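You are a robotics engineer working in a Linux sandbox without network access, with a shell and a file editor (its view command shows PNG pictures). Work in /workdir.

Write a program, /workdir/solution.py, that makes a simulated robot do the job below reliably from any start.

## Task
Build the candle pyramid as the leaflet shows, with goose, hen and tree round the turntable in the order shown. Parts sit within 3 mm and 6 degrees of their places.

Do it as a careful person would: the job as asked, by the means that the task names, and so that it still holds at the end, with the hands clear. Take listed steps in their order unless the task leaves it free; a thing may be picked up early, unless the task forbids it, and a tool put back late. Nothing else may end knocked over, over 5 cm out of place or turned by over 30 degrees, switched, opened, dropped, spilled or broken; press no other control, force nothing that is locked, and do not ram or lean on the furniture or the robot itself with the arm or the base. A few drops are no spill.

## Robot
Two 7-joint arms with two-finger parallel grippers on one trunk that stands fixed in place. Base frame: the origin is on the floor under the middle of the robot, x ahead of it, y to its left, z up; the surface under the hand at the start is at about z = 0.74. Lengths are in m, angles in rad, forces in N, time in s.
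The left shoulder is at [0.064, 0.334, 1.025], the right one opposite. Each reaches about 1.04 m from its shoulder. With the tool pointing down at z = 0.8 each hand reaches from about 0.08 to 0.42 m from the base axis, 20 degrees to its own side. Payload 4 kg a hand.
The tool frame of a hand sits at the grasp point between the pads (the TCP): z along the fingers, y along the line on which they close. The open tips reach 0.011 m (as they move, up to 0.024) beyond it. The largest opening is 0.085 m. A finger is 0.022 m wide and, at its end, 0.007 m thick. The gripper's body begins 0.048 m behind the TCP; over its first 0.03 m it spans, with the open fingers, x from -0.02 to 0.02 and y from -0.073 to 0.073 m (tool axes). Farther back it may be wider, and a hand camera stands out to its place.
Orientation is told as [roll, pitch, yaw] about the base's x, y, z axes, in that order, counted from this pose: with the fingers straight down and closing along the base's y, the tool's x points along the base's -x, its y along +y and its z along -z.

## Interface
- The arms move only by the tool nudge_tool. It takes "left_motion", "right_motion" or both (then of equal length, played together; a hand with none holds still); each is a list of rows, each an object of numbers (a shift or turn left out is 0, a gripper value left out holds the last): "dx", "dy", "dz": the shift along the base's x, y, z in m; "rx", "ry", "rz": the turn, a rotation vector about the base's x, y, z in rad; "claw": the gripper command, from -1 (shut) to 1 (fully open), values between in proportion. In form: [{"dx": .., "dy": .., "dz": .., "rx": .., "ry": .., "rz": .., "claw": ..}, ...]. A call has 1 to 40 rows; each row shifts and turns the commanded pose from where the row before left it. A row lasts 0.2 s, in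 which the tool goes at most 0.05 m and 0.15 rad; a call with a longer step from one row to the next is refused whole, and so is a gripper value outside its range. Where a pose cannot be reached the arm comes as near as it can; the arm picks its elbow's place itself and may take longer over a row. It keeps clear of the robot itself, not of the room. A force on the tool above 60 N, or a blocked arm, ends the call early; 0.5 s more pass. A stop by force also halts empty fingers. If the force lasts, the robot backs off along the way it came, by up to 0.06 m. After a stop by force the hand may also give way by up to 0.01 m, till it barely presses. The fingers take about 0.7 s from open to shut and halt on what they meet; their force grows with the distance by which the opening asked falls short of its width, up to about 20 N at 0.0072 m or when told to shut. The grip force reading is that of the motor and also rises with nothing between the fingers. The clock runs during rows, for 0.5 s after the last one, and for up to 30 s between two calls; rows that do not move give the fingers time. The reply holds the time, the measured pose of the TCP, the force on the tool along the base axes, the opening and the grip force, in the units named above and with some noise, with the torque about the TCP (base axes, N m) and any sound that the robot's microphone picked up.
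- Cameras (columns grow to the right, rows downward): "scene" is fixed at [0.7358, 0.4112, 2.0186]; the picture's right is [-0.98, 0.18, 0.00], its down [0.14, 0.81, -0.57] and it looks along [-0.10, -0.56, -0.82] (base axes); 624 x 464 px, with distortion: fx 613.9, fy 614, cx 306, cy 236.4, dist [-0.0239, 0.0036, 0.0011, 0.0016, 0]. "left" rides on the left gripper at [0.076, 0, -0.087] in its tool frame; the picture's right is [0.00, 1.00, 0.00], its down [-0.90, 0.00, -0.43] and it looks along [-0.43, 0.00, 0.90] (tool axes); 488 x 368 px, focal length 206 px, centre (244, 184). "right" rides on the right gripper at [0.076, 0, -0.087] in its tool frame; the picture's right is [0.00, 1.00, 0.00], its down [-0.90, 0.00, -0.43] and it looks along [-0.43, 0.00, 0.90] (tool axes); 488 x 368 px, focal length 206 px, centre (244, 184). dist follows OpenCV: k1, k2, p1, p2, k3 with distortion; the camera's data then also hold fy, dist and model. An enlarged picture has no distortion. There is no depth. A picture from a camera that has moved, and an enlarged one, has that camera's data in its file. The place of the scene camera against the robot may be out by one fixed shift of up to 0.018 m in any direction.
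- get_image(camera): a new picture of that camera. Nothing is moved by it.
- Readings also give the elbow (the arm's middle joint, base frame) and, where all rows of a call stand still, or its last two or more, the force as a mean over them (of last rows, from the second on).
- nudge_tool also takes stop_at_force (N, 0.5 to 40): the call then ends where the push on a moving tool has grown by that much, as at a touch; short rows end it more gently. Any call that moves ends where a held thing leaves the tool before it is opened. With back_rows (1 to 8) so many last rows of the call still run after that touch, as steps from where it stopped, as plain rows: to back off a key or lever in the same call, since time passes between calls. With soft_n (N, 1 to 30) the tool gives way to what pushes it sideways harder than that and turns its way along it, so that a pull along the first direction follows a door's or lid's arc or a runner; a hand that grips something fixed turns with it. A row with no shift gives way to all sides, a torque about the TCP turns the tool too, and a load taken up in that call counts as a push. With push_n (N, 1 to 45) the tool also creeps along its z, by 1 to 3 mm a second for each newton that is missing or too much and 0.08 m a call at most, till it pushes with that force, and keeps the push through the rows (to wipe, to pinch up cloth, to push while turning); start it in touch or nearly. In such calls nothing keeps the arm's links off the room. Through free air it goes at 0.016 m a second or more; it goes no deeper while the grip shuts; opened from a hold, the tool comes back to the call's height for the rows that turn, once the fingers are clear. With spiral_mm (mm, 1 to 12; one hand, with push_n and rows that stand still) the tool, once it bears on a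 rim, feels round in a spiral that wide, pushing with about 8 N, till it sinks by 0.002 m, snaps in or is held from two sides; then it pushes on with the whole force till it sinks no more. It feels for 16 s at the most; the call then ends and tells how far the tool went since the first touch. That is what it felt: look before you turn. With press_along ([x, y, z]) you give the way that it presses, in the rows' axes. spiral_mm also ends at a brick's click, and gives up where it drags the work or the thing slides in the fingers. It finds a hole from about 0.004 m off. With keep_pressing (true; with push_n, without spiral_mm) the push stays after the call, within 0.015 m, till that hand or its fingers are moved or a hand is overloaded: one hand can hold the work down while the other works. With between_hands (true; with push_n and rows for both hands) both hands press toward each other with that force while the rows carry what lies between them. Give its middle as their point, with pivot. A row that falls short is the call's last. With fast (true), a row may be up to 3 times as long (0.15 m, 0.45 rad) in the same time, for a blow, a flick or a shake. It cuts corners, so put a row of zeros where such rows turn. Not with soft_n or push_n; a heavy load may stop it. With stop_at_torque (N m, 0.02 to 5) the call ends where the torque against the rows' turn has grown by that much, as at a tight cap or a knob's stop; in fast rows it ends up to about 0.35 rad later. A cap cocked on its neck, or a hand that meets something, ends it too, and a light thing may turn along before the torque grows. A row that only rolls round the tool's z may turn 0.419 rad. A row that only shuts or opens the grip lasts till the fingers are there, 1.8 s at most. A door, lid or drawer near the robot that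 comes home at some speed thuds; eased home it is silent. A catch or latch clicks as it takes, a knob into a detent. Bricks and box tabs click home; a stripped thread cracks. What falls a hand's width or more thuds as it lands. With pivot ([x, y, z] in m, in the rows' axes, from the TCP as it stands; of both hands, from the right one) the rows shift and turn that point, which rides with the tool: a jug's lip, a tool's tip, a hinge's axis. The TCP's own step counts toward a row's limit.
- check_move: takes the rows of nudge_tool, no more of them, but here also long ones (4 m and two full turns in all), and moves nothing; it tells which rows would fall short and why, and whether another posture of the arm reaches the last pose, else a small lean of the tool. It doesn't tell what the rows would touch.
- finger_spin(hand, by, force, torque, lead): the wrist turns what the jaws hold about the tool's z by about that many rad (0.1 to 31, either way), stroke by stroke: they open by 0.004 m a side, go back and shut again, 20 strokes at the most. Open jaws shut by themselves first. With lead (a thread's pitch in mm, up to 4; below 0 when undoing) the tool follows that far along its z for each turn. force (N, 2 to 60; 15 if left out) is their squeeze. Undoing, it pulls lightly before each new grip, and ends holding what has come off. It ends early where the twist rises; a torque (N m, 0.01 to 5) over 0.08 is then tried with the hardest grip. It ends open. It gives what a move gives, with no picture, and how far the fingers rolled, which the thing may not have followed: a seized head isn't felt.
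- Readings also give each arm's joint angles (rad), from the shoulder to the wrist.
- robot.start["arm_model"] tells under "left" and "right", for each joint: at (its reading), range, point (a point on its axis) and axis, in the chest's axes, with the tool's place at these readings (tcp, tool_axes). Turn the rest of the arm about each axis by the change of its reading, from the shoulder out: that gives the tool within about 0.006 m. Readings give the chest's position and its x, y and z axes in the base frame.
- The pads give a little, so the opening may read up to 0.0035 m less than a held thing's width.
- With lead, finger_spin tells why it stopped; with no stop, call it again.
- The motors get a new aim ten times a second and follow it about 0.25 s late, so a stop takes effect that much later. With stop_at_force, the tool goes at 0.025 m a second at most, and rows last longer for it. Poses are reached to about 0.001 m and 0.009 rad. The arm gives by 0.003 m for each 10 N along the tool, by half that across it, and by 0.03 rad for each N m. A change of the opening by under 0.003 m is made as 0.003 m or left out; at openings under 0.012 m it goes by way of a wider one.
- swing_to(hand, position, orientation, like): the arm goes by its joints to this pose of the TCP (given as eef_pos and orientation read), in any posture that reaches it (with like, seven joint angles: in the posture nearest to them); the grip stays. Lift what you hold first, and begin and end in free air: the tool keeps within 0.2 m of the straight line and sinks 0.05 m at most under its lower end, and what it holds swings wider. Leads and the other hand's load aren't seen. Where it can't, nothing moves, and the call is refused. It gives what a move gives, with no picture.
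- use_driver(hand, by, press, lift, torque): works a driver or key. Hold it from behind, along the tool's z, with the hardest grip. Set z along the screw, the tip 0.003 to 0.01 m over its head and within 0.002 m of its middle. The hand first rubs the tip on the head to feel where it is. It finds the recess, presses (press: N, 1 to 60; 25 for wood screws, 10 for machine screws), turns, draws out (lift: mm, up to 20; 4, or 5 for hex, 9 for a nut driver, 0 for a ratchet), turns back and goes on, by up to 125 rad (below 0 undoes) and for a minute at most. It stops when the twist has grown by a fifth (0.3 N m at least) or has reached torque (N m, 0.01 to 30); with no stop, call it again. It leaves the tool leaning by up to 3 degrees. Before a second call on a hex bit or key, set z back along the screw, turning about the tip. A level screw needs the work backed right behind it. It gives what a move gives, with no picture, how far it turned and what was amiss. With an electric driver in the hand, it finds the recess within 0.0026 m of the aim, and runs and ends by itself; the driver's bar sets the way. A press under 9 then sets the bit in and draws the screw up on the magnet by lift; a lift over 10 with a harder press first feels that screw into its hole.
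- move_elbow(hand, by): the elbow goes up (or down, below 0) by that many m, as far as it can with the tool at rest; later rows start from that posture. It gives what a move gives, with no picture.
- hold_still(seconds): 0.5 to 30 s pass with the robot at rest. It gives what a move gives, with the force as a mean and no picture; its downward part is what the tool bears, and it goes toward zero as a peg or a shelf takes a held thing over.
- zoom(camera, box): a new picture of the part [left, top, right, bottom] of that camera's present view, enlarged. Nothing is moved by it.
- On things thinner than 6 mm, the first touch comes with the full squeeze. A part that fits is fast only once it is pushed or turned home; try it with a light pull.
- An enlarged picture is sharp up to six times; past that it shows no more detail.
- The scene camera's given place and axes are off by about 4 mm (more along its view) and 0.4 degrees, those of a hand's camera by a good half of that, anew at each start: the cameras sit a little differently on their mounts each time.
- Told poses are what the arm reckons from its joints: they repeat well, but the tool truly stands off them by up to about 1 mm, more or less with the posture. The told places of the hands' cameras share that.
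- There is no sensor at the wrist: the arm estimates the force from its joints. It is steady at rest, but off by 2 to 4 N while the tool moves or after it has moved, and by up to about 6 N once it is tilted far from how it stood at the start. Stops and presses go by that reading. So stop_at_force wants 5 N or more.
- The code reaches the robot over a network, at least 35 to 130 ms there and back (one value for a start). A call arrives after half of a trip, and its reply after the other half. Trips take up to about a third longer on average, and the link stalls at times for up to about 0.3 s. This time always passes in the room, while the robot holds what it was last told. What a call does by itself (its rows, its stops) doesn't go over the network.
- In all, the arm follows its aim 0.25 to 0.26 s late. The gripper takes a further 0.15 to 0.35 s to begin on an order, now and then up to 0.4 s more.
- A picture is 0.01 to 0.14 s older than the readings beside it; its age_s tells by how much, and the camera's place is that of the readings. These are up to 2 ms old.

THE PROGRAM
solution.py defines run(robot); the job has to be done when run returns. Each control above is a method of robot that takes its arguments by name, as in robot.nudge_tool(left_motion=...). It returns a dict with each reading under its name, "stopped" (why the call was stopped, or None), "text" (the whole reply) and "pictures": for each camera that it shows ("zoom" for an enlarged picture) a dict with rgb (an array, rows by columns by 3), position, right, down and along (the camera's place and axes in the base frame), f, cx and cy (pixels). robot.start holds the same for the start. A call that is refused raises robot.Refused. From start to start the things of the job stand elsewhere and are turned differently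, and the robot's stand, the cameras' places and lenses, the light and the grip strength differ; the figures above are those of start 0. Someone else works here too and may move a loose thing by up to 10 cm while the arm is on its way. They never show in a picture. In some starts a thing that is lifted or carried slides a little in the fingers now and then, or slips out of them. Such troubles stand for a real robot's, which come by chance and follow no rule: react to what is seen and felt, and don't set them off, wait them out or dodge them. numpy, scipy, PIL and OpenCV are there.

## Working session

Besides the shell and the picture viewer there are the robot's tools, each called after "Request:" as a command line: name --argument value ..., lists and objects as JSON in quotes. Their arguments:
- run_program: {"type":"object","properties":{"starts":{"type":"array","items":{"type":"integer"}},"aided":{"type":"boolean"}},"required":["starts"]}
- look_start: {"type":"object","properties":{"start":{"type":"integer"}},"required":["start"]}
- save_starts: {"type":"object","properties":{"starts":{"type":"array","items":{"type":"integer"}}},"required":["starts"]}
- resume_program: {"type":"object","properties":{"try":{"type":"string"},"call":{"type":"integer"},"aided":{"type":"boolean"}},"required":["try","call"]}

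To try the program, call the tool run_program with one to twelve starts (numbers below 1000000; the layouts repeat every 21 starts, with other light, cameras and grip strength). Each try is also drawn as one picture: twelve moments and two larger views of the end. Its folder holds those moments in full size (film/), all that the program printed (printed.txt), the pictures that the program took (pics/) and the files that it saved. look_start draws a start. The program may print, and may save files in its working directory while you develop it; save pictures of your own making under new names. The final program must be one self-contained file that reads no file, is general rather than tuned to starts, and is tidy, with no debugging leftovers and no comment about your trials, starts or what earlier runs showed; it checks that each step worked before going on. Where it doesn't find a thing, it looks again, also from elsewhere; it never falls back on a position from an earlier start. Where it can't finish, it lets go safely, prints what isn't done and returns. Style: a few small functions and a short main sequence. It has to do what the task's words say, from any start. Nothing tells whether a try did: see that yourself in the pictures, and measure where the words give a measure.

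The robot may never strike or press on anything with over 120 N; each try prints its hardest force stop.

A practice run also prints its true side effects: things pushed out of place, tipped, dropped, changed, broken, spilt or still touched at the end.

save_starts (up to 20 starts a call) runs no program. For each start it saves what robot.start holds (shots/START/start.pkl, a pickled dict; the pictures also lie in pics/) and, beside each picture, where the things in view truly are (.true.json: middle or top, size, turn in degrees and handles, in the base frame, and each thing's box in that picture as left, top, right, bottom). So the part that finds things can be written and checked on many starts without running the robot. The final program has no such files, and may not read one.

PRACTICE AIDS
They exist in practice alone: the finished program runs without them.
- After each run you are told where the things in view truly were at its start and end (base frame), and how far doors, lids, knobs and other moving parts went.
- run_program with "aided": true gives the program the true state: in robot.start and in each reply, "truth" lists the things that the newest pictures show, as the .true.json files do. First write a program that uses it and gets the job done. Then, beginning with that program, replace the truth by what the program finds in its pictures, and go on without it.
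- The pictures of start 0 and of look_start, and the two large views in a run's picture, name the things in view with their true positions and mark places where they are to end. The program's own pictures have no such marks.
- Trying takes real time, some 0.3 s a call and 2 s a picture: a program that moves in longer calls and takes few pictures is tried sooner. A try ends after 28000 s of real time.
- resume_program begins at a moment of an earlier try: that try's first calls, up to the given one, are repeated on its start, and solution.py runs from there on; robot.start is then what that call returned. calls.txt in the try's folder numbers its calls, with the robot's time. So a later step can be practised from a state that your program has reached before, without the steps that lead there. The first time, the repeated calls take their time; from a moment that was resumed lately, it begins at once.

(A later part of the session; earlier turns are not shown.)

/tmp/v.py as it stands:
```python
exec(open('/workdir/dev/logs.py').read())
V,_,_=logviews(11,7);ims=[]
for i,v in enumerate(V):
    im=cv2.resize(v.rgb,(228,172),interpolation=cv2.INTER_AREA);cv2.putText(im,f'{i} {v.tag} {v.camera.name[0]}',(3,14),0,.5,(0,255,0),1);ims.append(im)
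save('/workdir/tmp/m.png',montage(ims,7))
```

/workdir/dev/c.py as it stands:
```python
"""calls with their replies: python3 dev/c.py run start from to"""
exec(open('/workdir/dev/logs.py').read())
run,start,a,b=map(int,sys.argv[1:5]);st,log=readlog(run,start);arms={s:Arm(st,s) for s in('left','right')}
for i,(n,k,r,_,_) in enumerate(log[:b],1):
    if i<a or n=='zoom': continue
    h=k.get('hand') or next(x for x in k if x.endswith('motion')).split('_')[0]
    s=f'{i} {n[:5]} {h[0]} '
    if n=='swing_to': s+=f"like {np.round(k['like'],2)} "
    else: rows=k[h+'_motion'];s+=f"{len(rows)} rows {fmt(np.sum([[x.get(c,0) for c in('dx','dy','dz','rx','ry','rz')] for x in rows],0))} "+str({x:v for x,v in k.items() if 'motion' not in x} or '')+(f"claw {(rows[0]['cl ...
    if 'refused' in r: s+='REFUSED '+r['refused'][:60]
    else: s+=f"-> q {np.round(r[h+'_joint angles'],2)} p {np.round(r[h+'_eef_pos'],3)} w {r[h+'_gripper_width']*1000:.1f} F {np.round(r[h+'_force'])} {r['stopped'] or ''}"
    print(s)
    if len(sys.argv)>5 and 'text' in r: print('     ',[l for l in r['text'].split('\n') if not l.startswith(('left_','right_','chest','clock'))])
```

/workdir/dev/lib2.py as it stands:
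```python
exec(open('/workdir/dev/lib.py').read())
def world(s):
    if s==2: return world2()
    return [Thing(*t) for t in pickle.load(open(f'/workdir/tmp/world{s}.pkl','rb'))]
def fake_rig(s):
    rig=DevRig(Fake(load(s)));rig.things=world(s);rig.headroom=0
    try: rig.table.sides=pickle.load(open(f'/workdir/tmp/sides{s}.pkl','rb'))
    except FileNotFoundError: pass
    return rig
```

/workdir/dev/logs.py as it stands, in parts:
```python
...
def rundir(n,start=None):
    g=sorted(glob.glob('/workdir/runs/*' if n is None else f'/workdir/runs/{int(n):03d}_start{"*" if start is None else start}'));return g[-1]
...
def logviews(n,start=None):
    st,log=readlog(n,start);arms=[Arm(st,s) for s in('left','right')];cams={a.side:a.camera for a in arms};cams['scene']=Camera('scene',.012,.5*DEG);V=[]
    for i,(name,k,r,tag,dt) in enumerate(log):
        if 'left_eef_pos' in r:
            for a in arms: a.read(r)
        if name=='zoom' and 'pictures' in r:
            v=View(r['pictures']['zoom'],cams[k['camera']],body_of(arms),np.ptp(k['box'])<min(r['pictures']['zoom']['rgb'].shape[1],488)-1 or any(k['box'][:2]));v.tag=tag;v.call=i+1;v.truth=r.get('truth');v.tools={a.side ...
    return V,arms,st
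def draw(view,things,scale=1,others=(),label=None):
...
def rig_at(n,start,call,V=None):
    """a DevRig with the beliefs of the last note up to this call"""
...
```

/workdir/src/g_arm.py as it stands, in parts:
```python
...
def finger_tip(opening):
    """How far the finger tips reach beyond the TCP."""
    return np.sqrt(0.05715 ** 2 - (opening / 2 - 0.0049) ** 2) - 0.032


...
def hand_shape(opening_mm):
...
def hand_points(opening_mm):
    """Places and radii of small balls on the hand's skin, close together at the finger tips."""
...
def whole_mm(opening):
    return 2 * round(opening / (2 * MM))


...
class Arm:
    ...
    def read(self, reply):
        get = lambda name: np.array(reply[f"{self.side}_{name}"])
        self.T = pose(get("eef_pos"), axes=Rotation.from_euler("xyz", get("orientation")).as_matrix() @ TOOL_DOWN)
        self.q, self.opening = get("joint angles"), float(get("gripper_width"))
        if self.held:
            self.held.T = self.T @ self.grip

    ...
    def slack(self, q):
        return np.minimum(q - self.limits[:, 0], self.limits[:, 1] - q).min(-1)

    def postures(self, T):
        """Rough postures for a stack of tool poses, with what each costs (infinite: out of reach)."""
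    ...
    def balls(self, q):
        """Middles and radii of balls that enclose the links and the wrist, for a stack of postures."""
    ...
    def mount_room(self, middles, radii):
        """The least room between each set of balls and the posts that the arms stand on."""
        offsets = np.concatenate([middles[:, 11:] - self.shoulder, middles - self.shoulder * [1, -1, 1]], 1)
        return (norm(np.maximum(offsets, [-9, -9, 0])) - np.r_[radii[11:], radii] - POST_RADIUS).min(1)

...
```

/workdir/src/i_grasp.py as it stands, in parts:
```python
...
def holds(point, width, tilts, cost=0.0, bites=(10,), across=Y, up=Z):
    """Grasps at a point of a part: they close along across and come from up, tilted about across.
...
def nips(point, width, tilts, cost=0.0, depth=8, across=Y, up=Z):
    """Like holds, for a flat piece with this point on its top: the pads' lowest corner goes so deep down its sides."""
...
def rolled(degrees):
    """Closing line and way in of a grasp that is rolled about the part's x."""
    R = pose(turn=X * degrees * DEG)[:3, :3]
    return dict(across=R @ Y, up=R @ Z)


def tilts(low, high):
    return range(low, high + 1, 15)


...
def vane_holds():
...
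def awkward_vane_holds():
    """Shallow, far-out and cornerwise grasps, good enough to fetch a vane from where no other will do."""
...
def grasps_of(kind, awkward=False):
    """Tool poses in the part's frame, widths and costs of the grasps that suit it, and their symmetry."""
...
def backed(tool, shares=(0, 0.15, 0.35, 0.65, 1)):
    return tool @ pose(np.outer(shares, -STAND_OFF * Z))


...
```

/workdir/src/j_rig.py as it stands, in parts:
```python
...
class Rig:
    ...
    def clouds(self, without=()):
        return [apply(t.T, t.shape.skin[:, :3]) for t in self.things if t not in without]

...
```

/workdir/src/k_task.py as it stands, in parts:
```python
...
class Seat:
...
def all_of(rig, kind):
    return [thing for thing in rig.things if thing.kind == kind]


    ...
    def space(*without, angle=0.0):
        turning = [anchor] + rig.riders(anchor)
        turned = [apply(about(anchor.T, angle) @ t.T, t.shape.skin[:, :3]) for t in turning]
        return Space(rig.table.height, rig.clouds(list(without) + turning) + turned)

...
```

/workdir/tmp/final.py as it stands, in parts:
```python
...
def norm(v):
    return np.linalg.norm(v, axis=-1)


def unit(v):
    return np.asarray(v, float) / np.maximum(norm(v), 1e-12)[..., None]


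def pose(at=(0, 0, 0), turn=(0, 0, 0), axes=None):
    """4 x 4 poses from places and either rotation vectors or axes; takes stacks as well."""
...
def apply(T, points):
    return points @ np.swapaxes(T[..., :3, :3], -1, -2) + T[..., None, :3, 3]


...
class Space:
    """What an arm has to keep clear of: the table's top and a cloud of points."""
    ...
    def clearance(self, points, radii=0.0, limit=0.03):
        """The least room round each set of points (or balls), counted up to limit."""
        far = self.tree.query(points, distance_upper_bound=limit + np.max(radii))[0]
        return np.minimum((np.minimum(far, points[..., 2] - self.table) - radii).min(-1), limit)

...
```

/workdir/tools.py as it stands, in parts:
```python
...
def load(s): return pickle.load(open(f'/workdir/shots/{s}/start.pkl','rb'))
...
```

View /workdir/tmp/v.png

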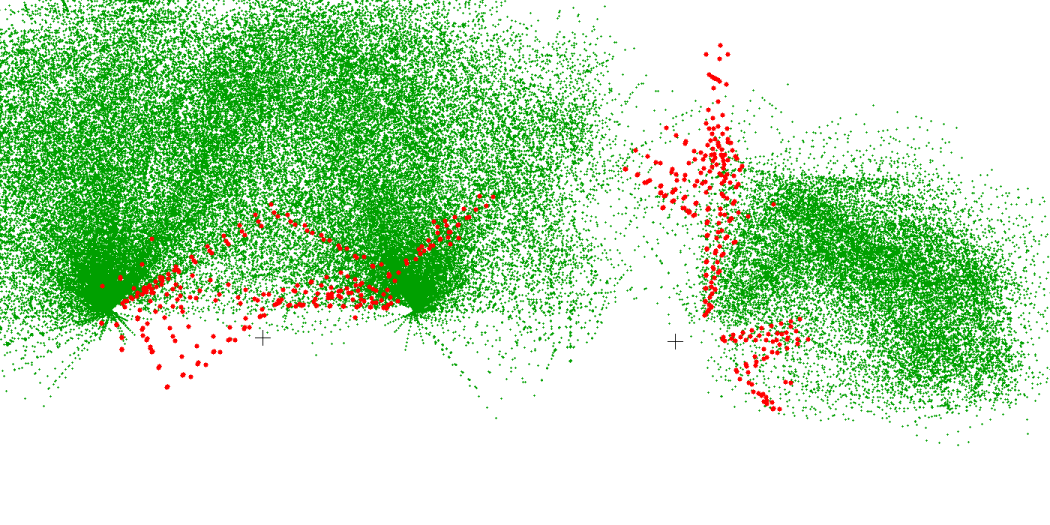

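```bash
cd /workdir; export OPENBLAS_NUM_THREADS=1; cat > tmp/t4.py <<'E'
__name__='x'
exec(open('/workdir/dev/r2.py').read())
def mast(hand,q,c=(-.05,0),R=.1):
    m,r,T=A[hand].balls(np.atleast_2d(q));return (norm(m[...,:2]-c)-r-R).min(1)
print('short',[round(float(mast(o['hand'],o['q1'])[0]),3) for o in short if 'body' in o['text']])
ok=np.array([mast(o['hand'],np.array(o['q1']))[0] for o in S if o['kind']=='swing' and not o['refused'] and o['tag']!='015_start26']);print(len(ok),np.sort(ok)[[0,5,10,20,40,80,160]])
seen=set();n=0
for o in S:
    if o['kind']=='swing' and o['refused'] and o['tag']!='015_start26':
        key=(o['tag'],tuple(o['goal'].round(1)))
        if key in seen: continue
        seen.add(key);a=A[o['hand']];q=np.linspace(o['q0'],o['goal'],21);m,r,T=a.balls(q);b=A['left' if o['hand']=='right' else 'right'];mo,ro,To=b.balls(o['other'][None])
        way=T[:,:3,3];ms=mast(o['hand'],q).min()
        if ms<0.02: n+=1;continue
        print(o['tag'][:11],o['call'],o['hand'][0],f"mast {ms:.2f} other {(norm(m[:,:,None]-mo[0])-r[:,None]-ro).min():.3f} mount {a.mount_room(m,r).min():.3f} bend {norm(way-np.linspace(way[0],way[-1],21)).max():.2f} sink {way[[0,-1],2].min()-way[:,2].min():.2f} dq {abs(o['goal']-o['q0']).max():.2f} slack {a.slack(o['goal']):.2f}",o['goal'].round(1))
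print('explained by mast',n)
E
python3 tmp/t4.py | cut -c1-190 | head -50
```

```text
short [0.097, 0.113, 0.104, -0.028, -0.017, -0.059, -0.077, -0.077, -0.082, -0.021]
2902 [-0.1028 -0.0633 -0.0518 -0.0316 -0.004   0.0344  0.0815]
009_start2 61 l mast 0.17 other 0.276 mount 0.254 bend 0.02 sink 0.01 dq 0.89 slack 0.70 [ 0.7  0.7 -0.   1.8  1.2  0.9 -2. ]
009_start23 72 l mast 0.20 other 0.229 mount 0.185 bend 0.04 sink 0.01 dq 1.44 slack 0.36 [ 0.1  0.6 -0.2  2.2 -2.   0.1 -1.3]
010_start2 365 r mast 0.14 other 0.093 mount 0.277 bend 0.10 sink 0.00 dq 0.83 slack 1.01 [ 0.4  0.7  0.2  1.  -1.3  0.1 -1.5]
010_start2 440 l mast 0.23 other 0.151 mount 0.288 bend 0.03 sink 0.01 dq 0.51 slack 0.47 [-0.8  1.2 -0.3  1.8 -1.4  1.6 -2.2]
010_start2 476 l mast 0.15 other 0.354 mount 0.361 bend 0.05 sink 0.00 dq 0.97 slack 1.14 [ 0.3  0.8 -0.4  1.2 -1.8  0.3 -0.8]
010_start23 62 l mast 0.20 other 0.217 mount 0.189 bend 0.06 sink 0.01 dq 1.15 slack 0.42 [ 0.   0.5 -0.2  2.1 -1.9  0.1 -1.5]
010_start23 65 l mast 0.19 other 0.294 mount 0.242 bend 0.06 sink 0.00 dq 1.18 slack 0.61 [ 0.4  0.   0.2  1.9 -1.3 -0.7 -0.4]
010_start23 66 l mast 0.19 other 0.294 mount 0.242 bend 0.02 sink 0.00 dq 0.59 slack 0.51 [ 0.2  0.3 -0.   2.  -1.6 -0.3 -1. ]
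010_start23 109 l mast 0.17 other 0.204 mount 0.324 bend 0.04 sink 0.00 dq 0.76 slack 0.95 [ 0.7  0.5  0.2  1.6 -1.3 -0.2  1.1]
010_start23 112 l mast 0.15 other 0.165 mount 0.322 bend 0.05 sink 0.00 dq 0.75 slack 0.93 [ 0.8  0.7  0.7  1.6 -0.6  0.6  0.9]
010_start23 280 l mast 0.20 other 0.166 mount 0.411 bend 0.10 sink 0.00 dq 0.82 slack 0.25 [-0.2  0.4  0.4  0.3  0.3  1.5  0.2]
010_start23 283 l mast 0.21 other 0.197 mount 0.396 bend 0.13 sink 0.00 dq 1.60 slack 0.88 [-0.   1.1  0.   0.9 -0.9  1.1 -1.4]
010_start23 284 l mast 0.21 other 0.356 mount 0.420 bend 0.04 sink 0.00 dq 0.80 slack 0.56 [-0.1  0.7  0.2  0.6 -0.3  1.3 -0.6]
010_start23 474 r mast 0.18 other 0.470 mount 0.430 bend 0.03 sink 0.00 dq 0.89 slack 0.35 [ 0.5  0.9 -0.2  0.4  0.3  1.1  0.5]
010_start23 519 l mast 0.15 other 0.157 mount 0.359 bend 0.05 sink 0.00 dq 0.96 slack 1.13 [ 0.3  0.8 -0.4  1.2 -1.8  0.3 -0.8]
014_start2 313 r mast 0.14 other 0.312 mount 0.376 bend 0.06 sink 0.00 dq 0.80 slack 1.08 [ 0.9  0.5  0.1  1.1  1.8 -0.2 -1.8]
014_start2 355 r mast 0.14 other 0.050 mount 0.285 bend 0.07 sink 0.00 dq 1.14 slack 1.11 [ 0.2  0.8 -0.5  1.4  0.7  0.6 -0.8]
014_start2 356 r mast 0.14 other 0.050 mount 0.285 bend 0.02 sink 0.00 dq 0.57 slack 0.88 [ 0.5  0.8 -0.   1.6  1.1  0.  -1.3]
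014_start2 484 r mast 0.18 other 0.373 mount 0.424 bend 0.06 sink 0.00 dq 0.90 slack 0.48 [ 0.4  1.   0.   0.5 -1.6  0.1 -1.6]
014_start2 485 r mast 0.18 other 0.438 mount 0.427 bend 0.02 sink 0.00 dq 0.45 slack 0.42 [ 0.4  0.9  0.   0.5 -2.1 -0.4 -1.4]
014_start2 491 r mast 0.19 other 0.282 mount 0.418 bend 0.07 sink 0.00 dq 0.96 slack 0.58 [ 0.4  1.2  0.   0.6 -0.8  1.  -1.8]
014_start3 157 l mast 0.15 other 0.276 mount 0.291 bend 0.13 sink 0.00 dq 1.48 slack 1.09 [ 0.8  0.7 -0.1  1.4 -1.   0.3 -0.2]
014_start3 170 l mast 0.16 other 0.108 mount 0.362 bend 0.12 sink 0.00 dq 1.32 slack 1.19 [ 0.7  0.3 -0.1  1.2 -1.9 -0.3 -0.6]
014_start3 301 r mast 0.16 other 0.156 mount 0.334 bend 0.05 sink 0.00 dq 0.63 slack 0.82 [ 0.2  0.8  0.1  0.9 -1.3  0.4 -1.6]
014_start3 555 l mast 0.15 other 0.357 mount 0.356 bend 0.13 sink 0.00 dq 1.35 slack 0.73 [ 0.2  0.6  0.   1.3  2.3 -0.8  1.1]
014_start3 556 l mast 0.15 other 0.357 mount 0.360 bend 0.03 sink 0.00 dq 0.68 slack 1.21 [ 0.5  0.8  0.   1.2  1.7 -0.1  1.3]
014_start3 592 r mast 0.20 other 0.550 mount 0.313 bend 0.11 sink 0.01 dq 1.79 slack 0.60 [-0.1  1.1 -0.4  1.6 -2.   1.1 -2.5]
014_start4 186 l mast 0.18 other 0.228 mount 0.292 bend 0.03 sink 0.00 dq 1.94 slack 0.72 [-0.   1.1 -0.3  1.8 -2.3  1.3  0.1]
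014_start4 203 r mast 0.14 other 0.224 mount 0.311 bend 0.04 sink 0.01 dq 0.97 slack 0.59 [ 0.9  0.9 -0.   1.6  2.   0.6 -2.5]
014_start4 506 r mast 0.15 other 0.178 mount 0.287 bend 0.05 sink 0.01 dq 0.69 slack 1.25 [ 0.1  0.8 -0.2  1.3  1.5 -0.6 -1.1]
015_start22 300 r mast 0.19 other 0.233 mount 0.407 bend 0.09 sink 0.00 dq 1.36 slack 0.17 [-0.1  0.9  0.4  0.2 -0.7  1.5 -0.5]
015_start22 305 r mast 0.20 other 0.177 mount 0.373 bend 0.06 sink 0.00 dq 0.96 slack 1.08 [ 0.3  1.   0.   1.2 -1.   1.  -1.3]
015_start22 371 r mast 0.15 other 0.064 mount 0.327 bend 0.10 sink 0.00 dq 1.06 slack 0.98 [ 0.7  0.4  0.   1.5 -1.5 -0.4 -2.1]
015_start22 644 l mast 0.17 other 0.111 mount 0.328 bend 0.13 sink 0.00 dq 1.42 slack 0.84 [ 0.2  0.5  0.1  1.5  2.2 -0.7 -1.8]
015_start22 645 l mast 0.17 other 0.111 mount 0.332 bend 0.03 sink 0.00 dq 0.71 slack 1.03 [ 0.4  0.6 -0.1  1.5  1.5 -0.  -1.5]
015_start22 722 l mast 0.23 other 0.225 mount 0.311 bend 0.02 sink 0.00 dq 0.75 slack 0.49 [-0.6  1.1 -0.4  1.6 -1.5  1.6  2.5]
015_start44 157 r mast 0.14 other 0.319 mount 0.286 bend 0.14 sink 0.00 dq 1.69 slack 0.91 [ 0.9  0.8 -0.   1.1  0.6  1.1 -1.9]
015_start44 158 r mast 0.14 other 0.349 mount 0.286 bend 0.03 sink 0.00 dq 0.84 slack 1.03 [ 0.9  0.8  0.2  1.5  1.1  0.3 -1.8]
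015_start44 287 l mast 0.20 other 0.234 mount 0.394 bend 0.04 sink 0.00 dq 1.30 slack 0.74 [-0.   0.5  0.2  0.9 -0.3  1.3 -0.3]
015_start44 437 r mast 0.24 other 0.218 mount 0.351 bend 0.09 sink 0.00 dq 1.53 slack 0.44 [-0.3  1.5 -0.4  1.  -1.2  1.6  1.4]
016_start11 230 r mast 0.20 other 0.551 mount 0.317 bend 0.07 sink 0.00 dq 1.03 slack 0.91 [-0.7  0.6 -0.   1.6 -1.5 -0.1  1.8]
016_start11 252 r mast 0.20 other 0.166 mount 0.317 bend 0.07 sink 0.00 dq 1.00 slack 0.86 [ 0.2  0.7 -0.   1.3 -2.2 -1.1  1. ]
016_start11 298 r mast 0.19 other 0.390 mount 0.342 bend 0.05 sink 0.00 dq 0.73 slack 1.11 [-0.5  0.6 -0.2  1.4 -1.4  0.4  0.9]
016_start11 308 r mast 0.23 other 0.225 mount 0.286 bend 0.04 sink 0.00 dq 1.02 slack 0.89 [-0.6  0.7 -0.3  1.6 -1.5 -0.   0.8]
016_start11 326 r mast 0.20 other 0.528 mount 0.305 bend 0.06 sink 0.00 dq 0.97 slack 0.82 [-0.6  0.6 -0.   1.7 -1.4 -0.   1.6]
016_start11 383 r mast 0.19 other 0.073 mount 0.312 bend 0.10 sink 0.00 dq 1.72 slack 0.69 [ 0.3  0.8 -0.   1.4  1.2  1.2 -2.4]
016_start11 384 r mast 0.22 other 0.119 mount 0.312 bend 0.03 sink 0.00 dq 0.88 slack 0.99 [-0.4  0.6 -0.2  1.5  1.6  0.4 -1.5]
016_start11 546 r mast 0.20 other 0.138 mount 0.283 bend 0.05 sink 0.00 dq 0.73 slack 0.72 [-0.1  0.4 -0.3  1.8 -2.2 -0.5 -1.6]
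```

```bash
cd /workdir; export OPENBLAS_NUM_THREADS=1; python3 dev/n.py 17 37 700 762 | cut -c1-170; python3 dev/c.py 17 37 715 740 | cut -c1-250; python3 dev/c.py 17 37 1 900 | grep -i "force\|blocked" | grep -v "stop_at_force': [0-9]*}.*\] $" | cut -c1-300 | head
```

```text
702 locate hub(0.75) v329,330,331 2 [-0.2 0.3 0.0 | 1.8 2.4 -0.1]
702 locate vane(0.78) v329,330,331 0 [1.1 0.3 -1.1 | -0.3 0.0 -0.0]
702 measure vane(0.80) hub(0.77) v329,330,331 [-0.0 0.0 -0.0 | -0.0 0.0 0.1]
706 locate hub(0.80) v332,333,334 0 [-0.0 -0.2 -0.1 | -0.1 0.2 0.0]
706 locate vane(0.79) v332,333,334 0 [-0.4 0.4 -0.3 | 0.2 0.1 0.2]
706 measure vane(0.79) hub(0.80) v332,333,334 [-0.1 -0.0 0.0 | 0.0 0.0 0.1]
706 aim [-0.2 -0.7 21.7 | 0.0 0.3 0.0]
710 locate hub(0.79) v335,336,337 0 [-0.0 -0.1 0.0 | -0.2 0.2 -0.0]
710 locate vane(0.76) v335,336,337 1 [0.3 0.4 0.6 | -0.0 -0.3 0.1]
710 measure vane(0.76) hub(0.79) v335,336,337 [-0.1 -0.1 0.0 | 0.0 -0.0 0.1]
710 aim [0.0 0.1 22.4 | 0.1 0.3 -0.0]
711 down False [0.1 -0.2 0.2 | -0.0 0.3 0.1]
714 locate hub(0.71) v338,339,340 4 [0.2 0.3 0.0 | 0.9 -0.0 -0.2]
714 locate vane(0.81) v338,339,340 0 [0.6 0.1 0.6 | 0.5 -0.1 -0.8]
714 measure vane(0.81) hub(0.72) v338,339,340 [-0.1 0.1 0.0 | 0.0 0.0 0.1]
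720 locate hub(0.72) v341,342,343 4 [0.0 0.2 -0.0 | 1.5 -0.2 -0.0]
720 locate vane(0.84) v341,342,343 0 [0.2 0.8 -0.2 | -0.7 -0.2 -3.4]
720 measure vane(0.84) hub(0.73) v341,342,343 [-0.0 0.0 0.0 | 0.1 -0.0 -0.0]
720 plan vane 103.2 any None [0.0102] 0
721 refused
727 locate vane(0.82) v344,345 0 [1.5 0.5 -0.9 | 0.3 0.1 -0.1]
730 closed stopped in row 1 (left hand): the force on the tool passed its limit at 60 N (the readings are from after the stop); the commanded po
733 trouble the left hand did not get its hold on the vane
733 refused
743 spun turntable(0.69) -160 1.211
743 spun hub(0.72) 40 1.469
743 doubted goose(0.88) (np.float64(0.5654761904761905), np.float64(0.3630952380952381)) goose(0.45) [1.1 -0.1 -0.6 | 1.9 -1.7 0.3]
743 doubted tree(0.91) (np.float64(0.3581081081081081), np.float64(0.5608108108108109)) tree(0.85) [-1.4 -1.2 -2.1 | 2.4 0.6 -0.5]
743 doubted vane(0.91) (np.float64(0.5454545454545454), np.float64(0.4049586776859504)) vane(0.89) [0.5 -0.3 -1.1 | -1.6 -0.2 0.0]
743 doubted vane(0.84) (np.float64(0.1902439024390244), np.float64(0.751219512195122)) vane(0.31) [0.7 0.4 0.5 | 0.3 3.3 -1.0]
743 doubted vane(0.82) (np.float64(0.32669322709163345), np.float64(0.6254980079681275)) vane(0.24) [0.1 0.2 0.0 | -0.8 0.4 -0.5]
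760 locate goose(0.86) v357,354,353 1 [5.5 1.3 0.7 | -1.1 -0.5 8.3]
760 locate vane(0.91) v357,354,353 0 [0.4 0.6 -1.0 | -2.4 1.0 -0.5]
760 locate vane(0.78) v358,356,355,352 1 [9.3 -2.2 -5.6 | -4.4 -22.0 7.5]
760 review v352,353,354,355,356,357,358 []
760 plan goose 999 any None [0.022] 0
760 trouble no way was found to bring a goose to its place
715 nudge r 1 rows [0.0 0.0 0.0 | 0.0 0.0 0.0] claw 13 -> q [ 1.2   1.41 -0.    0.63 -0.1  -0.52  2.19] p [0.437 0.6   0.957] w 12.7 F [2. 3. 4.] 
716 nudge r 2 rows [-6.8 -15.0 -0.6 | 0.0 0.0 0.0] -> q [ 1.19  1.36 -0.04  0.77 -0.08 -0.6   2.2 ] p [0.43  0.585 0.956] w 12.7 F [1. 4. 4.] 
717 nudge r 2 rows [-15.8 -35.1 -1.4 | 0.0 0.0 0.0] -> q [ 1.19  1.27 -0.04  1.01 -0.07 -0.75  2.19] p [0.414 0.55  0.955] w 12.7 F [1. 3. 3.] 
721 nudge l 1 rows [0.0 0.0 0.0 | 0.0 0.0 0.0] claw 24 -> q [-1.4   0.55  0.02  1.32 -0.78  1.61  0.06] p [0.344 0.738 1.085] w 24.0 F [-2. -2.  2.] 
722 swing r like [ 0.42  0.7  -0.02  1.35 -0.04  0.28  1.53] -> q [ 0.41  0.7  -0.03  1.35 -0.03  0.29  1.53] p [ 0.759 -0.     0.985] w 12.7 F [ 0.  2. -0.] 
723 swing r like [-0.35  0.13  0.    1.69 -0.    1.32  0.88] -> q [-0.3   0.13  0.06  1.7  -0.01  1.31  0.89] p [ 0.398 -0.453  1.054] w 12.7 F [ 1.  0. -0.] 
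724 swing l like [-0.65  0.48  0.06  0.94 -0.24  1.4  -0.64] -> q [-0.62  0.48  0.12  0.94 -0.26  1.41 -0.63] p [0.567 0.663 1.157] w 24.0 F [-2. -1.  2.] 
725 swing l like [ 0.12  1.13  0.    0.8   0.51  0.91 -1.36] -> q [ 0.13  1.13  0.03  0.8   0.48  0.91 -1.34] p [0.845 0.352 0.826] w 24.0 F [-2. -0.  2.] 
728 nudge l 2 rows [12.9 10.7 -26.9 | 0.3 0.1 -0.1] -> q [ 0.12  1.21  0.04  0.72  0.47  0.91 -1.33] p [0.859 0.363 0.8  ] w 24.0 F [-1.  0.  2.] 
729 nudge l 5 rows [9.3 8.7 -21.2 | 0.0 0.0 0.0] {'stop_at_force': 10}-> q [ 0.1   1.26  0.04  0.66  0.47  0.91 -1.31] p [0.868 0.372 0.778] w 24.0 F [-1. -1.  2.] 
730 nudge l 1 rows [0.0 0.0 0.0 | 0.0 0.0 0.0] claw 0 -> q [ 0.1   1.26  0.04  0.66  0.47  0.91 -1.31] p [0.868 0.371 0.778] w 0.0 F [-1. -1.  1.] stopped in row 1 (left hand): the force on the tool passed its limit at 60 N (the readings are from aft
731 nudge l 1 rows [0.0 0.0 0.0 | 0.0 0.0 0.0] claw 24 -> q [ 0.1   1.26  0.04  0.65  0.46  0.91 -1.31] p [0.868 0.371 0.778] w 24.0 F [-1. -1.  1.] 
732 nudge l 2 rows [-6.1 -5.8 14.2 | 0.0 0.0 0.0] -> q [ 0.12  1.22  0.04  0.7   0.47  0.91 -1.32] p [0.862 0.366 0.793] w 24.0 F [-1. -1.  2.] 
733 nudge l 2 rows [-14.3 -13.5 33.1 | 0.0 0.0 0.0] -> q [ 0.14  1.14  0.05  0.78  0.46  0.92 -1.34] p [0.847 0.352 0.825] w 24.0 F [-2. -2.  2.] 
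734 swing l like [-0.29  0.7   0.39  1.02  0.11  1.14 -0.97] -> q [-0.28  0.71  0.39  1.01  0.11  1.14 -0.98] p [0.607 0.724 1.032] w 24.0 F [-0. -1.  1.] 
735 swing l like [-0.71  0.27  0.73  1.25 -0.25  1.36 -0.61] -> q [-0.72  0.26  0.7   1.26 -0.23  1.35 -0.62] p [0.239 0.81  1.171] w 24.0 F [ 1. -2.  0.] 
736 swing l like [-1.02  0.31  1.13  1.81 -0.76  1.6  -0.31] -> q [-1.03  0.3   1.1   1.81 -0.76  1.59 -0.32] p [0.123 0.684 1.055] w 24.0 F [-3. -2.  4.] 
737 swing r like [-0.35  0.13  0.    1.69 -0.    1.32  0.88] -> q [-0.3   0.13  0.06  1.69 -0.01  1.32  0.89] p [ 0.399 -0.453  1.054] w 12.7 F [-1. -0. -1.] 
730 nudge l 1 rows [0.0 0.0 0.0 | 0.0 0.0 0.0] claw 0 -> q [ 0.1   1.26  0.04  0.66  0.47  0.91 -1.31] p [0.868 0.371 0.778] w 0.0 F [-1. -1.  1.] stopped in row 1 (left hand): the force on the tool passed its limit at 60 N (the readings are from after the stop); the commanded pose is now the measur
```

```bash
cd /workdir; export OPENBLAS_NUM_THREADS=1; cat dev/v.py; grep -E "^(730|743|760|768) " runs/017_start37/notes.txt | grep -E "riders|closed|error" | cut -c1-60,200-420;  grep -E "^(743|760) " runs/017_start37/notes.txt | grep riders; python3 - <<'E'
exec(open('/workdir/dev/logs.py').read())
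V,arms,st=logviews(17,37);N=pickle.load(open(rundir(17,37)+'/notes.pkl','rb'))
def at(call): 
    rig=rig_at(17,37,call,V);return rig
ims=[]
for call,ns in ((727,(344,345)),(760,(358,356,357,354))):
    rig=at(call)
    for n in ns: ims.append(draw(V[n],[t for t in rig.things if t.kind in('vane','goose','hen','tree')],1,rig.things,n))
ims=[cv2.resize(i,(488,368)) for i in ims]
cv2.imwrite('tmp/v.png',np.vstack([np.hstack(ims[:3]),np.hstack(ims[3:])])[...,::-1])
E
```

```text
"""overlay of believed things on the views of a note: python3 dev/v.py run start call[,call] kinds [word]"""
exec(open('/workdir/dev/logs.py').read())
run,start=sys.argv[1:3];V,arms,st=logviews(run,start);N=pickle.load(open(rundir(run,start)+'/notes.pkl','rb'));ims=[]
for call in sys.argv[3].split(','):
    n=[n for n in N if n['line'].split()[0]==call and n['views'] and (len(sys.argv)<6 or sys.argv[5] in n['line'])][-1];print(n['line'])
    last=[m for m in N if m['line'].split()[0]==call][-1]
    W=[Thing(k,T) for k,T in last['things']]
    for i in n['views'][:int(os.environ.get('N',3)) if (os:=__import__('os')) else 3]:
        v=V[i];v.camera.fix=last['fix'][v.camera.name]
        im=draw(v,[t for t in W if t.kind in sys.argv[4].split(',')],488/v.size[0],W,f'{call} {v.camera.name}')
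        ims.append(cv2.resize(im,(488,368)))
while len(ims)%3: ims.append(ims[0]*0)
cv2.imwrite('/workdir/tmp/v.png',np.vstack([np.hstack(ims[i:i+3]) for i in range(0,len(ims),3)])[...,::-1])
730 t=1010 c=292 closed stopped in row 1 (left hand): the fo
743 t=1024 c=294 riders turntable(0.69) [0.1597 0.5436 1.472
743 t=1024 c=295 riders hub(0.72) [0.9896 2.99 1.856 3.13 2.
760 t=1060 c=298 riders turntable(0.69) [1.666 1.666 0.5392 
760 t=1060 c=300 riders hub(0.72) [2.525 2.525 2.157 2.337 2
768 t=1067 c=302 riders turntable(0.69) [1.084 1.084 0.5478 
768 t=1067 c=302 riders hub(0.72) [3.462 3.462 2.24 3.086 2.
743 t=1024 c=294 riders turntable(0.69) [0.1597 0.5436 1.472 0.4506]
743 t=1024 c=295 riders hub(0.72) [0.9896 2.99 1.856 3.13 2.366 2.72 2.652]
760 t=1060 c=298 riders turntable(0.69) [1.666 1.666 0.5392 0.5004]
760 t=1060 c=300 riders hub(0.72) [2.525 2.525 2.157 2.337 2.398 2.83 2.009]
```

View /workdir/tmp/v.png

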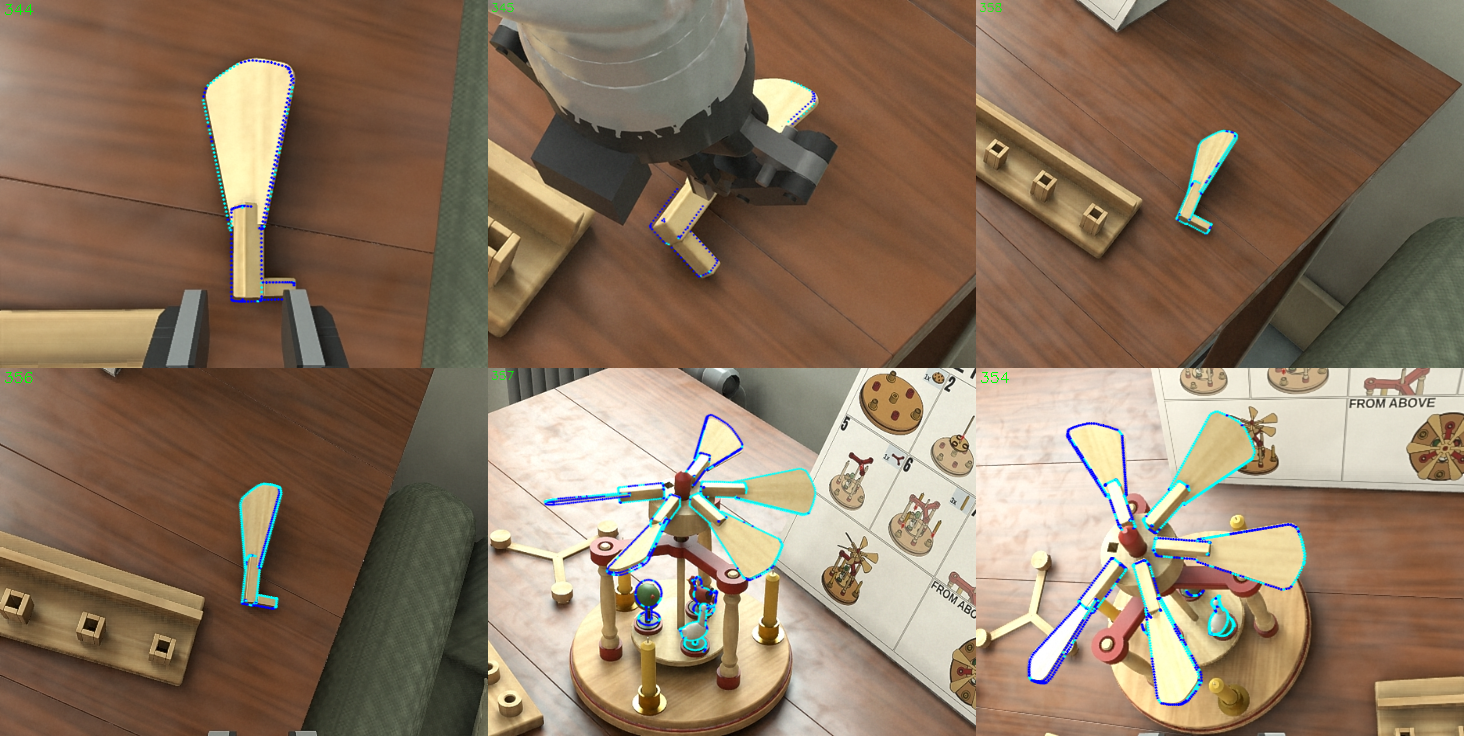

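```bash
cd /workdir; export OPENBLAS_NUM_THREADS=1; grep -hE " spun | spin " runs/01[5-7]*/notes.txt | cut -c1-110 | head -30; cat > tmp/t5.py <<'E'
exec(open('/workdir/dev/logs.py').read())
V,arms,st=logviews(17,37)
rig=rig_at(17,37,720,V);v=[t for t in all_of(rig,'vane') if not t.seat][0];print(v.T.round(3),apply(v.T,v.shape.hull)[:,2].min(),rig.table.height)
tools,widths,costs,turns=grasps_of('vane',True);arm=rig.arms[0];T=v.T@tools
c=arm.postures(T)[1].min(1);space=Space(rig.table.height,rig.clouds([v]));bare=Space(rig.table.height,[np.zeros((1,3))])
rows=[]
for k in np.nonzero(np.isfinite(c))[0]:
    p,r=hand_points(whole_mm(widths[k]+GRIP_PLAY));rows.append((costs[k],widths[k]*1000,c[k],space.clearance(apply(backed(T[k]),p),r).min()*1000,bare.clearance(apply(T[k:k+1],p),r).min()*1000,*tools[k][:3,3]*1000,*T[k][:3,2]))
rows=np.array(rows);rows=rows[rows[:,3]>-1.5];np.set_printoptions(precision=1);print(rows[np.argsort(rows[:,0])][:22])
sc=[x for x in V if x.camera.name=='scene' and 700<x.call<745];print([(x.call) for x in sc])
ims=[cv2.resize(x.rgb,(488,368)) for x in sc if x.call in(714,720)]+[cv2.resize(x.rgb,(488,368)) for x in sc if x.call>738][:1]
cv2.imwrite('tmp/v.png',np.hstack(ims)[...,::-1])
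E
python3 tmp/t5.py
```

```text
747 t=978 c=250 spin hub(0.91) v340,341 [0.0 0.0 0.0 | -2.9 1.4 34.4]
823 t=1100 c=274 spun turntable(0.74) 28.5 1.399
288 t=573 c=312 spun turntable(0.68) -13.5 1.178
370 t=705 c=334 spin turntable(0.68) v156,157 [0.0 0.0 0.0 | -0.0 0.0 10.9]
460 t=850 c=381 spun turntable(0.68) 7.5 1.168
984 t=1554 c=495 spin hub(0.73) v418,419 [0.0 0.0 0.0 | -3.9 3.1 54.1]
677 t=916 c=297 spin hub(0.78) v327,328 [0.0 0.0 0.0 | -0.7 -2.1 -34.7]
780 t=1155 c=379 spin hub(0.84) v364,365 [0.0 0.0 0.0 | -7.5 -4.8 99.2]
791 t=1171 c=383 spin hub(0.84) v366,367 [0.0 0.0 0.0 | -1.1 -0.7 14.8]
608 t=825 c=264 spin hub(0.87) v297,298 [0.0 0.0 0.0 | 0.5 -2.1 -25.2]
674 t=917 c=276 spin hub(0.82) v322,323 [0.0 0.0 0.0 | -0.2 -3.3 -51.7]
743 t=1024 c=294 spun turntable(0.69) -160 1.211
743 t=1024 c=294 spun hub(0.72) 40 1.469
[[ 0.583 -0.345 -0.735  0.867]
 [ 0.812  0.248  0.528  0.359]
 [ 0.    -0.905  0.425  0.753]
 [ 0.     0.     0.     1.   ]] 0.7413629216473033 0.7399932995082994
[[  3.   13.5   0.    2.1   2.1   9.9 -12.6  25.4   0.7   0.1  -0.7]
 [  3.   13.5   0.    2.1   2.1   9.9 -12.6  25.4   0.7   0.1  -0.7]
 [  3.   13.5   0.    2.1   2.1  12.9 -12.5  25.3   0.6  -0.1  -0.8]
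 [  3.   13.5   0.    2.1   2.1  12.9 -12.5  25.3   0.6  -0.1  -0.8]
 [  3.   13.5   0.    2.1   2.1  17.  -11.5  23.6   0.4  -0.3  -0.8]
 [  3.   13.5   0.    2.1   2.1  17.  -11.5  23.6   0.4  -0.3  -0.8]
 [  3.   13.5   0.   -1.1   2.1   4.9 -12.6  25.4   0.7   0.1  -0.7]
 [  3.   13.5   0.    0.7   2.1   4.9 -12.6  25.4   0.7   0.1  -0.7]
 [  3.   13.5   0.    2.1   2.1   7.9 -12.5  25.3   0.6  -0.1  -0.8]
 [  3.   13.5   0.    2.1   2.1   7.9 -12.5  25.3   0.6  -0.1  -0.8]
 [  3.   13.5   0.    2.1   2.1  12.  -11.5  23.6   0.4  -0.3  -0.8]
 [  3.   13.5   0.    2.1   2.1  12.  -11.5  23.6   0.4  -0.3  -0.8]
 [  3.   13.8   0.    2.3   5.6   7.  -15.6  20.8   0.6   0.4  -0.7]
 [  3.   13.8   0.    2.7   5.6   7.  -15.6  20.8   0.6   0.4  -0.7]
 [  3.   13.8   0.    5.6   5.6   9.9 -16.8  22.    0.5   0.2  -0.8]
 [  3.   13.8   0.    5.6   5.6   9.9 -16.8  22.    0.5   0.2  -0.8]
 [  3.   13.8   0.    5.7   5.7  12.8 -16.7  21.9   0.4   0.   -0.9]
 [  3.   13.8   0.    5.7   5.7  12.8 -16.7  21.9   0.4   0.   -0.9]
 [  3.   13.8   0.   -1.5   5.5  -0.2 -13.1  18.4   0.6   0.6  -0.5]
 [  3.   13.8   0.   -0.3   5.6   2.  -15.6  20.8   0.6   0.4  -0.7]
 [  3.   13.8   0.   -0.3   5.6   2.  -15.6  20.8   0.6   0.4  -0.7]
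 [  3.   13.8   0.    5.6   5.6   4.9 -16.8  22.    0.5   0.2  -0.8]]
[702, 706, 710, 714, 720, 727, 738, 739, 740, 741, 742, 743]
```

View /workdir/tmp/v.png

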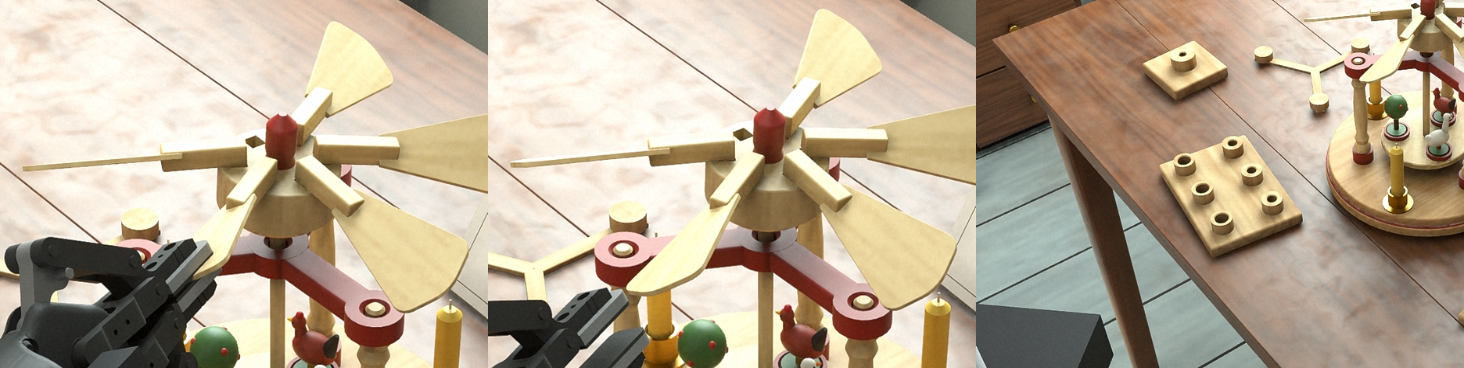

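```bash
cd /workdir; export OPENBLAS_NUM_THREADS=1; cat > tmp/t6.py <<'E'
exec(open('/workdir/dev/lib2.py').read())
rig=fake_rig(0);D=[]
for s in range(19):
    for t in world(s):
        if t.kind=='vane' and t.T[2,2]<.9: D.append(min(norm(t.T[:2,3]-a.shoulder[:2]) for a in rig.arms))
print(len(D),np.sort(D).round(2)[::-1][:24])
UP=unit(np.array(RESTS['vane'][0],float))
def flat():
    rows=[]
    for roll in range(0,360,90):
        way=rolled(roll)
        for x,depth in ((1,7),(7,5.5),(14,5),(21,5.5)): rows+=nips(way['up']*10.35/2+(x,0,5.25),10.35,tilts(-60,60),2,depth,**way)
    for angle, side, z in itertools.product(range(0, 360, 15), (-7, 7), (-10, -14)):
        rows += holds(z * Z + side * pose(turn=X * angle * DEG)[:3, 1], 7.8, [angle], 2.5, (3.5,), X)
    return rows
skin=SHAPES['vane'].skin[:,:3];own=Space(-1,[skin])
def clear(tool,width,extra=0):
    p,r=hand_points(whole_mm(width+extra+GRIP_PLAY));return own.clearance(apply(backed(tool),p),r).min()>GRIP_ROOM
def aligned(tool,width,_):
    local, tip = apply(inv(tool), skin), finger_tip(width)
    between = (abs(local - (tip - 0.019) * Z) < [0.011, width / 2 + GRIP_PLAY, 0.019]).all(1)
    return between.any() and abs(local[between, 1]).max() < width / 2 + 0.7 * MM and clear(tool,width)
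reg=[r for r in vane_holds() if aligned(*r)];fl=[r for r in flat() if aligned(*r)]
def twisted(rows,deg,extra):
    out=[]
    for tool,w,c in rows:
        if tool[:3,2]@UP>-.3: continue
        p=apply(tool,np.array([[0,0,finger_tip(w)-.004]]))[0]
        for d in (deg,-deg):
            T=pose(p,UP*d*DEG)@pose(-p)@tool
            if clear(T,w,extra): out.append((T,w+extra,c+1))
    return out
corner=[r for r in awkward_vane_holds() if r[1]>.012 and clear(*r[:2])]
sets={'reg':reg,'flat':fl,'tw14':twisted(reg,14,0),'tw25':twisted(reg,25,.006),'tw38':twisted(reg,38,.012),'corner':corner}
print({k:len(v) for k,v in sets.items()})
arm=rig.arms[0];R0=pose(turn=unit(np.cross(UP,Z))*np.arccos(UP[2]));z0=.74-apply(R0,SHAPES['vane'].hull)[:,2].min();bare=Space(.74,[np.zeros((1,3))])
ok={}
for k,rows in sets.items():
    keep=[r for r in rows if (lambda p,rr:bare.clearance(apply((pose(z0*Z)@R0@r[0])[None],p),rr).min())(*hand_points(whole_mm(r[1]+GRIP_PLAY)))>GRIP_ROOM];ok[k]=np.array([r[0] for r in keep]);print(k,len(keep),end='; ')
print()
for d in (.65,.7,.75,.8,.85,.9):
    res={k:[] for k in sets}
    for yaw in range(0,360,10):
        T=pose([arm.shoulder[0]+d,arm.shoulder[1],z0],Z*yaw*DEG)@R0
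        for k in sets: res[k].append(np.isfinite(arm.postures(T@ok[k])[1]).any())
    cum=np.zeros(36,bool);s=''
    for k in sets: cum|=res[k];s+=f'{k} {cum.mean():.2f} '
    print(d,s,'| corner alone',np.mean(res['corner']).round(2), ''.join('#' if x else '.' for x in res['reg']))
E
timeout 550 python3 tmp/t6.py
```

```text
61 [0.91 0.89 0.83 0.83 0.83 0.82 0.81 0.78 0.78 0.77 0.75 0.75 0.75 0.73 0.73 0.72 0.71 0.7  0.7  0.68 0.68 0.68 0.68 0.67]
{'reg': 197, 'flat': 286, 'tw14': 54, 'tw25': 70, 'tw38': 48, 'corner': 212}
reg 37; flat 34; tw14 20; tw25 23; tw38 5; corner 68; 
0.65 reg 1.00 flat 1.00 tw14 1.00 tw25 1.00 tw38 1.00 corner 1.00  | corner alone 1.0 ####################################
0.7 reg 1.00 flat 1.00 tw14 1.00 tw25 1.00 tw38 1.00 corner 1.00  | corner alone 0.92 ####################################
0.75 reg 1.00 flat 1.00 tw14 1.00 tw25 1.00 tw38 1.00 corner 1.00  | corner alone 0.86 ####################################
0.8 reg 0.92 flat 0.97 tw14 0.97 tw25 0.97 tw38 0.97 corner 1.00  | corner alone 0.81 ####..#######.######################
0.85 reg 0.67 flat 0.72 tw14 0.72 tw25 0.72 tw38 0.72 corner 0.97  | corner alone 0.75 ###............#####################
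0.9 reg 0.61 flat 0.67 tw14 0.67 tw25 0.67 tw38 0.67 corner 0.83  | corner alone 0.56 ##..............####################
```

```bash
cd /workdir; export OPENBLAS_NUM_THREADS=1; grep -n '"vane"\|BLADE_ROLL =' -A4 src/c_shapes.py | head -30; cat > tmp/t5.py <<'E'
exec(open('/workdir/dev/logs.py').read())
rig=rig_at(17,37,730);v=[t for t in all_of(rig,'vane') if not t.seat][0];arm=rig.arms[0]
G=inv(v.T)@arm.T;print(G.round(3),apply(v.T,v.shape.hull)[:,2].min())
ims=[]
for T,w in ((arm.T,14),):
  for ax in ((1,2),(0,2)):
    im=np.full((400,500,3),255,np.uint8);P=lambda p:(int(250+p[ax[0]]*6000),int(150+p[ax[1]]*6000))
    for p in apply(inv(T)@v.T,v.shape.skin[:,:3]):
        if abs(p[0])<.013 or ax[0]==0: cv2.circle(im,P(p),1,(0,120,255),-1)
    for p in hand_shape(w).skin[:,:3]: cv2.circle(im,P(p),1,(90,90,90),-1)
    d=inv(T)[:3,:3];u=d@Z;o=apply(inv(T),np.array([[*v.T[:2,3],.74]]))[0];h=np.zeros(3);h[ax[0]]=1;h[2]=-u[ax[0]]/u[2];o=o-np.array([o[0],o[1],-(u[0]*o[0]+u[1]*o[1])/u[2]])
    cv2.line(im,P(o-.05*h),P(o+.05*h),(0,0,0));ims.append(im)
cv2.imwrite('tmp/v.png',np.hstack(ims))
E
python3 tmp/t5.py
```

```text
8:BLADE_ROLL = 32
9-
10-
11-def rounded(radius, top, bevel):
12-    a = np.arange(0, 91, 30) * DEG
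--
108:    "hub": hub_shape(), "vane": vane_shape(), "stand": stand_shape(), "rack": rack_shape(), "tripod": tripod_shape(),
109-    "candle": Shape(lathe([(6, 0), (7, 1), (7, 71), (3.4, 75)], YELLOW)),
110-    "goose": bird_shape(WHITE, 46, taper((-10, 0, 23), (-16.4, 0, 27.7), (6, 0.8), WHITE)),
111-    "hen": bird_shape(RED, 34.2, taper((-10, 0, 23), (-16, 0, 36), (4.9, 1.6), OTHER) + egg((8.9, 0, 38.6), 2.3, RED)),
112-    "tree": Shape(foot(2.7, 25) + egg((0, 0, 37), (13.4, 13.4, 13.6), GREEN)),
[[ 0.867  0.002  0.499  0.009]
 [-0.423 -0.528  0.737 -0.02 ]
 [ 0.264 -0.849 -0.457  0.018]
 [ 0.     0.     0.     1.   ]] 0.7403360734104665
```

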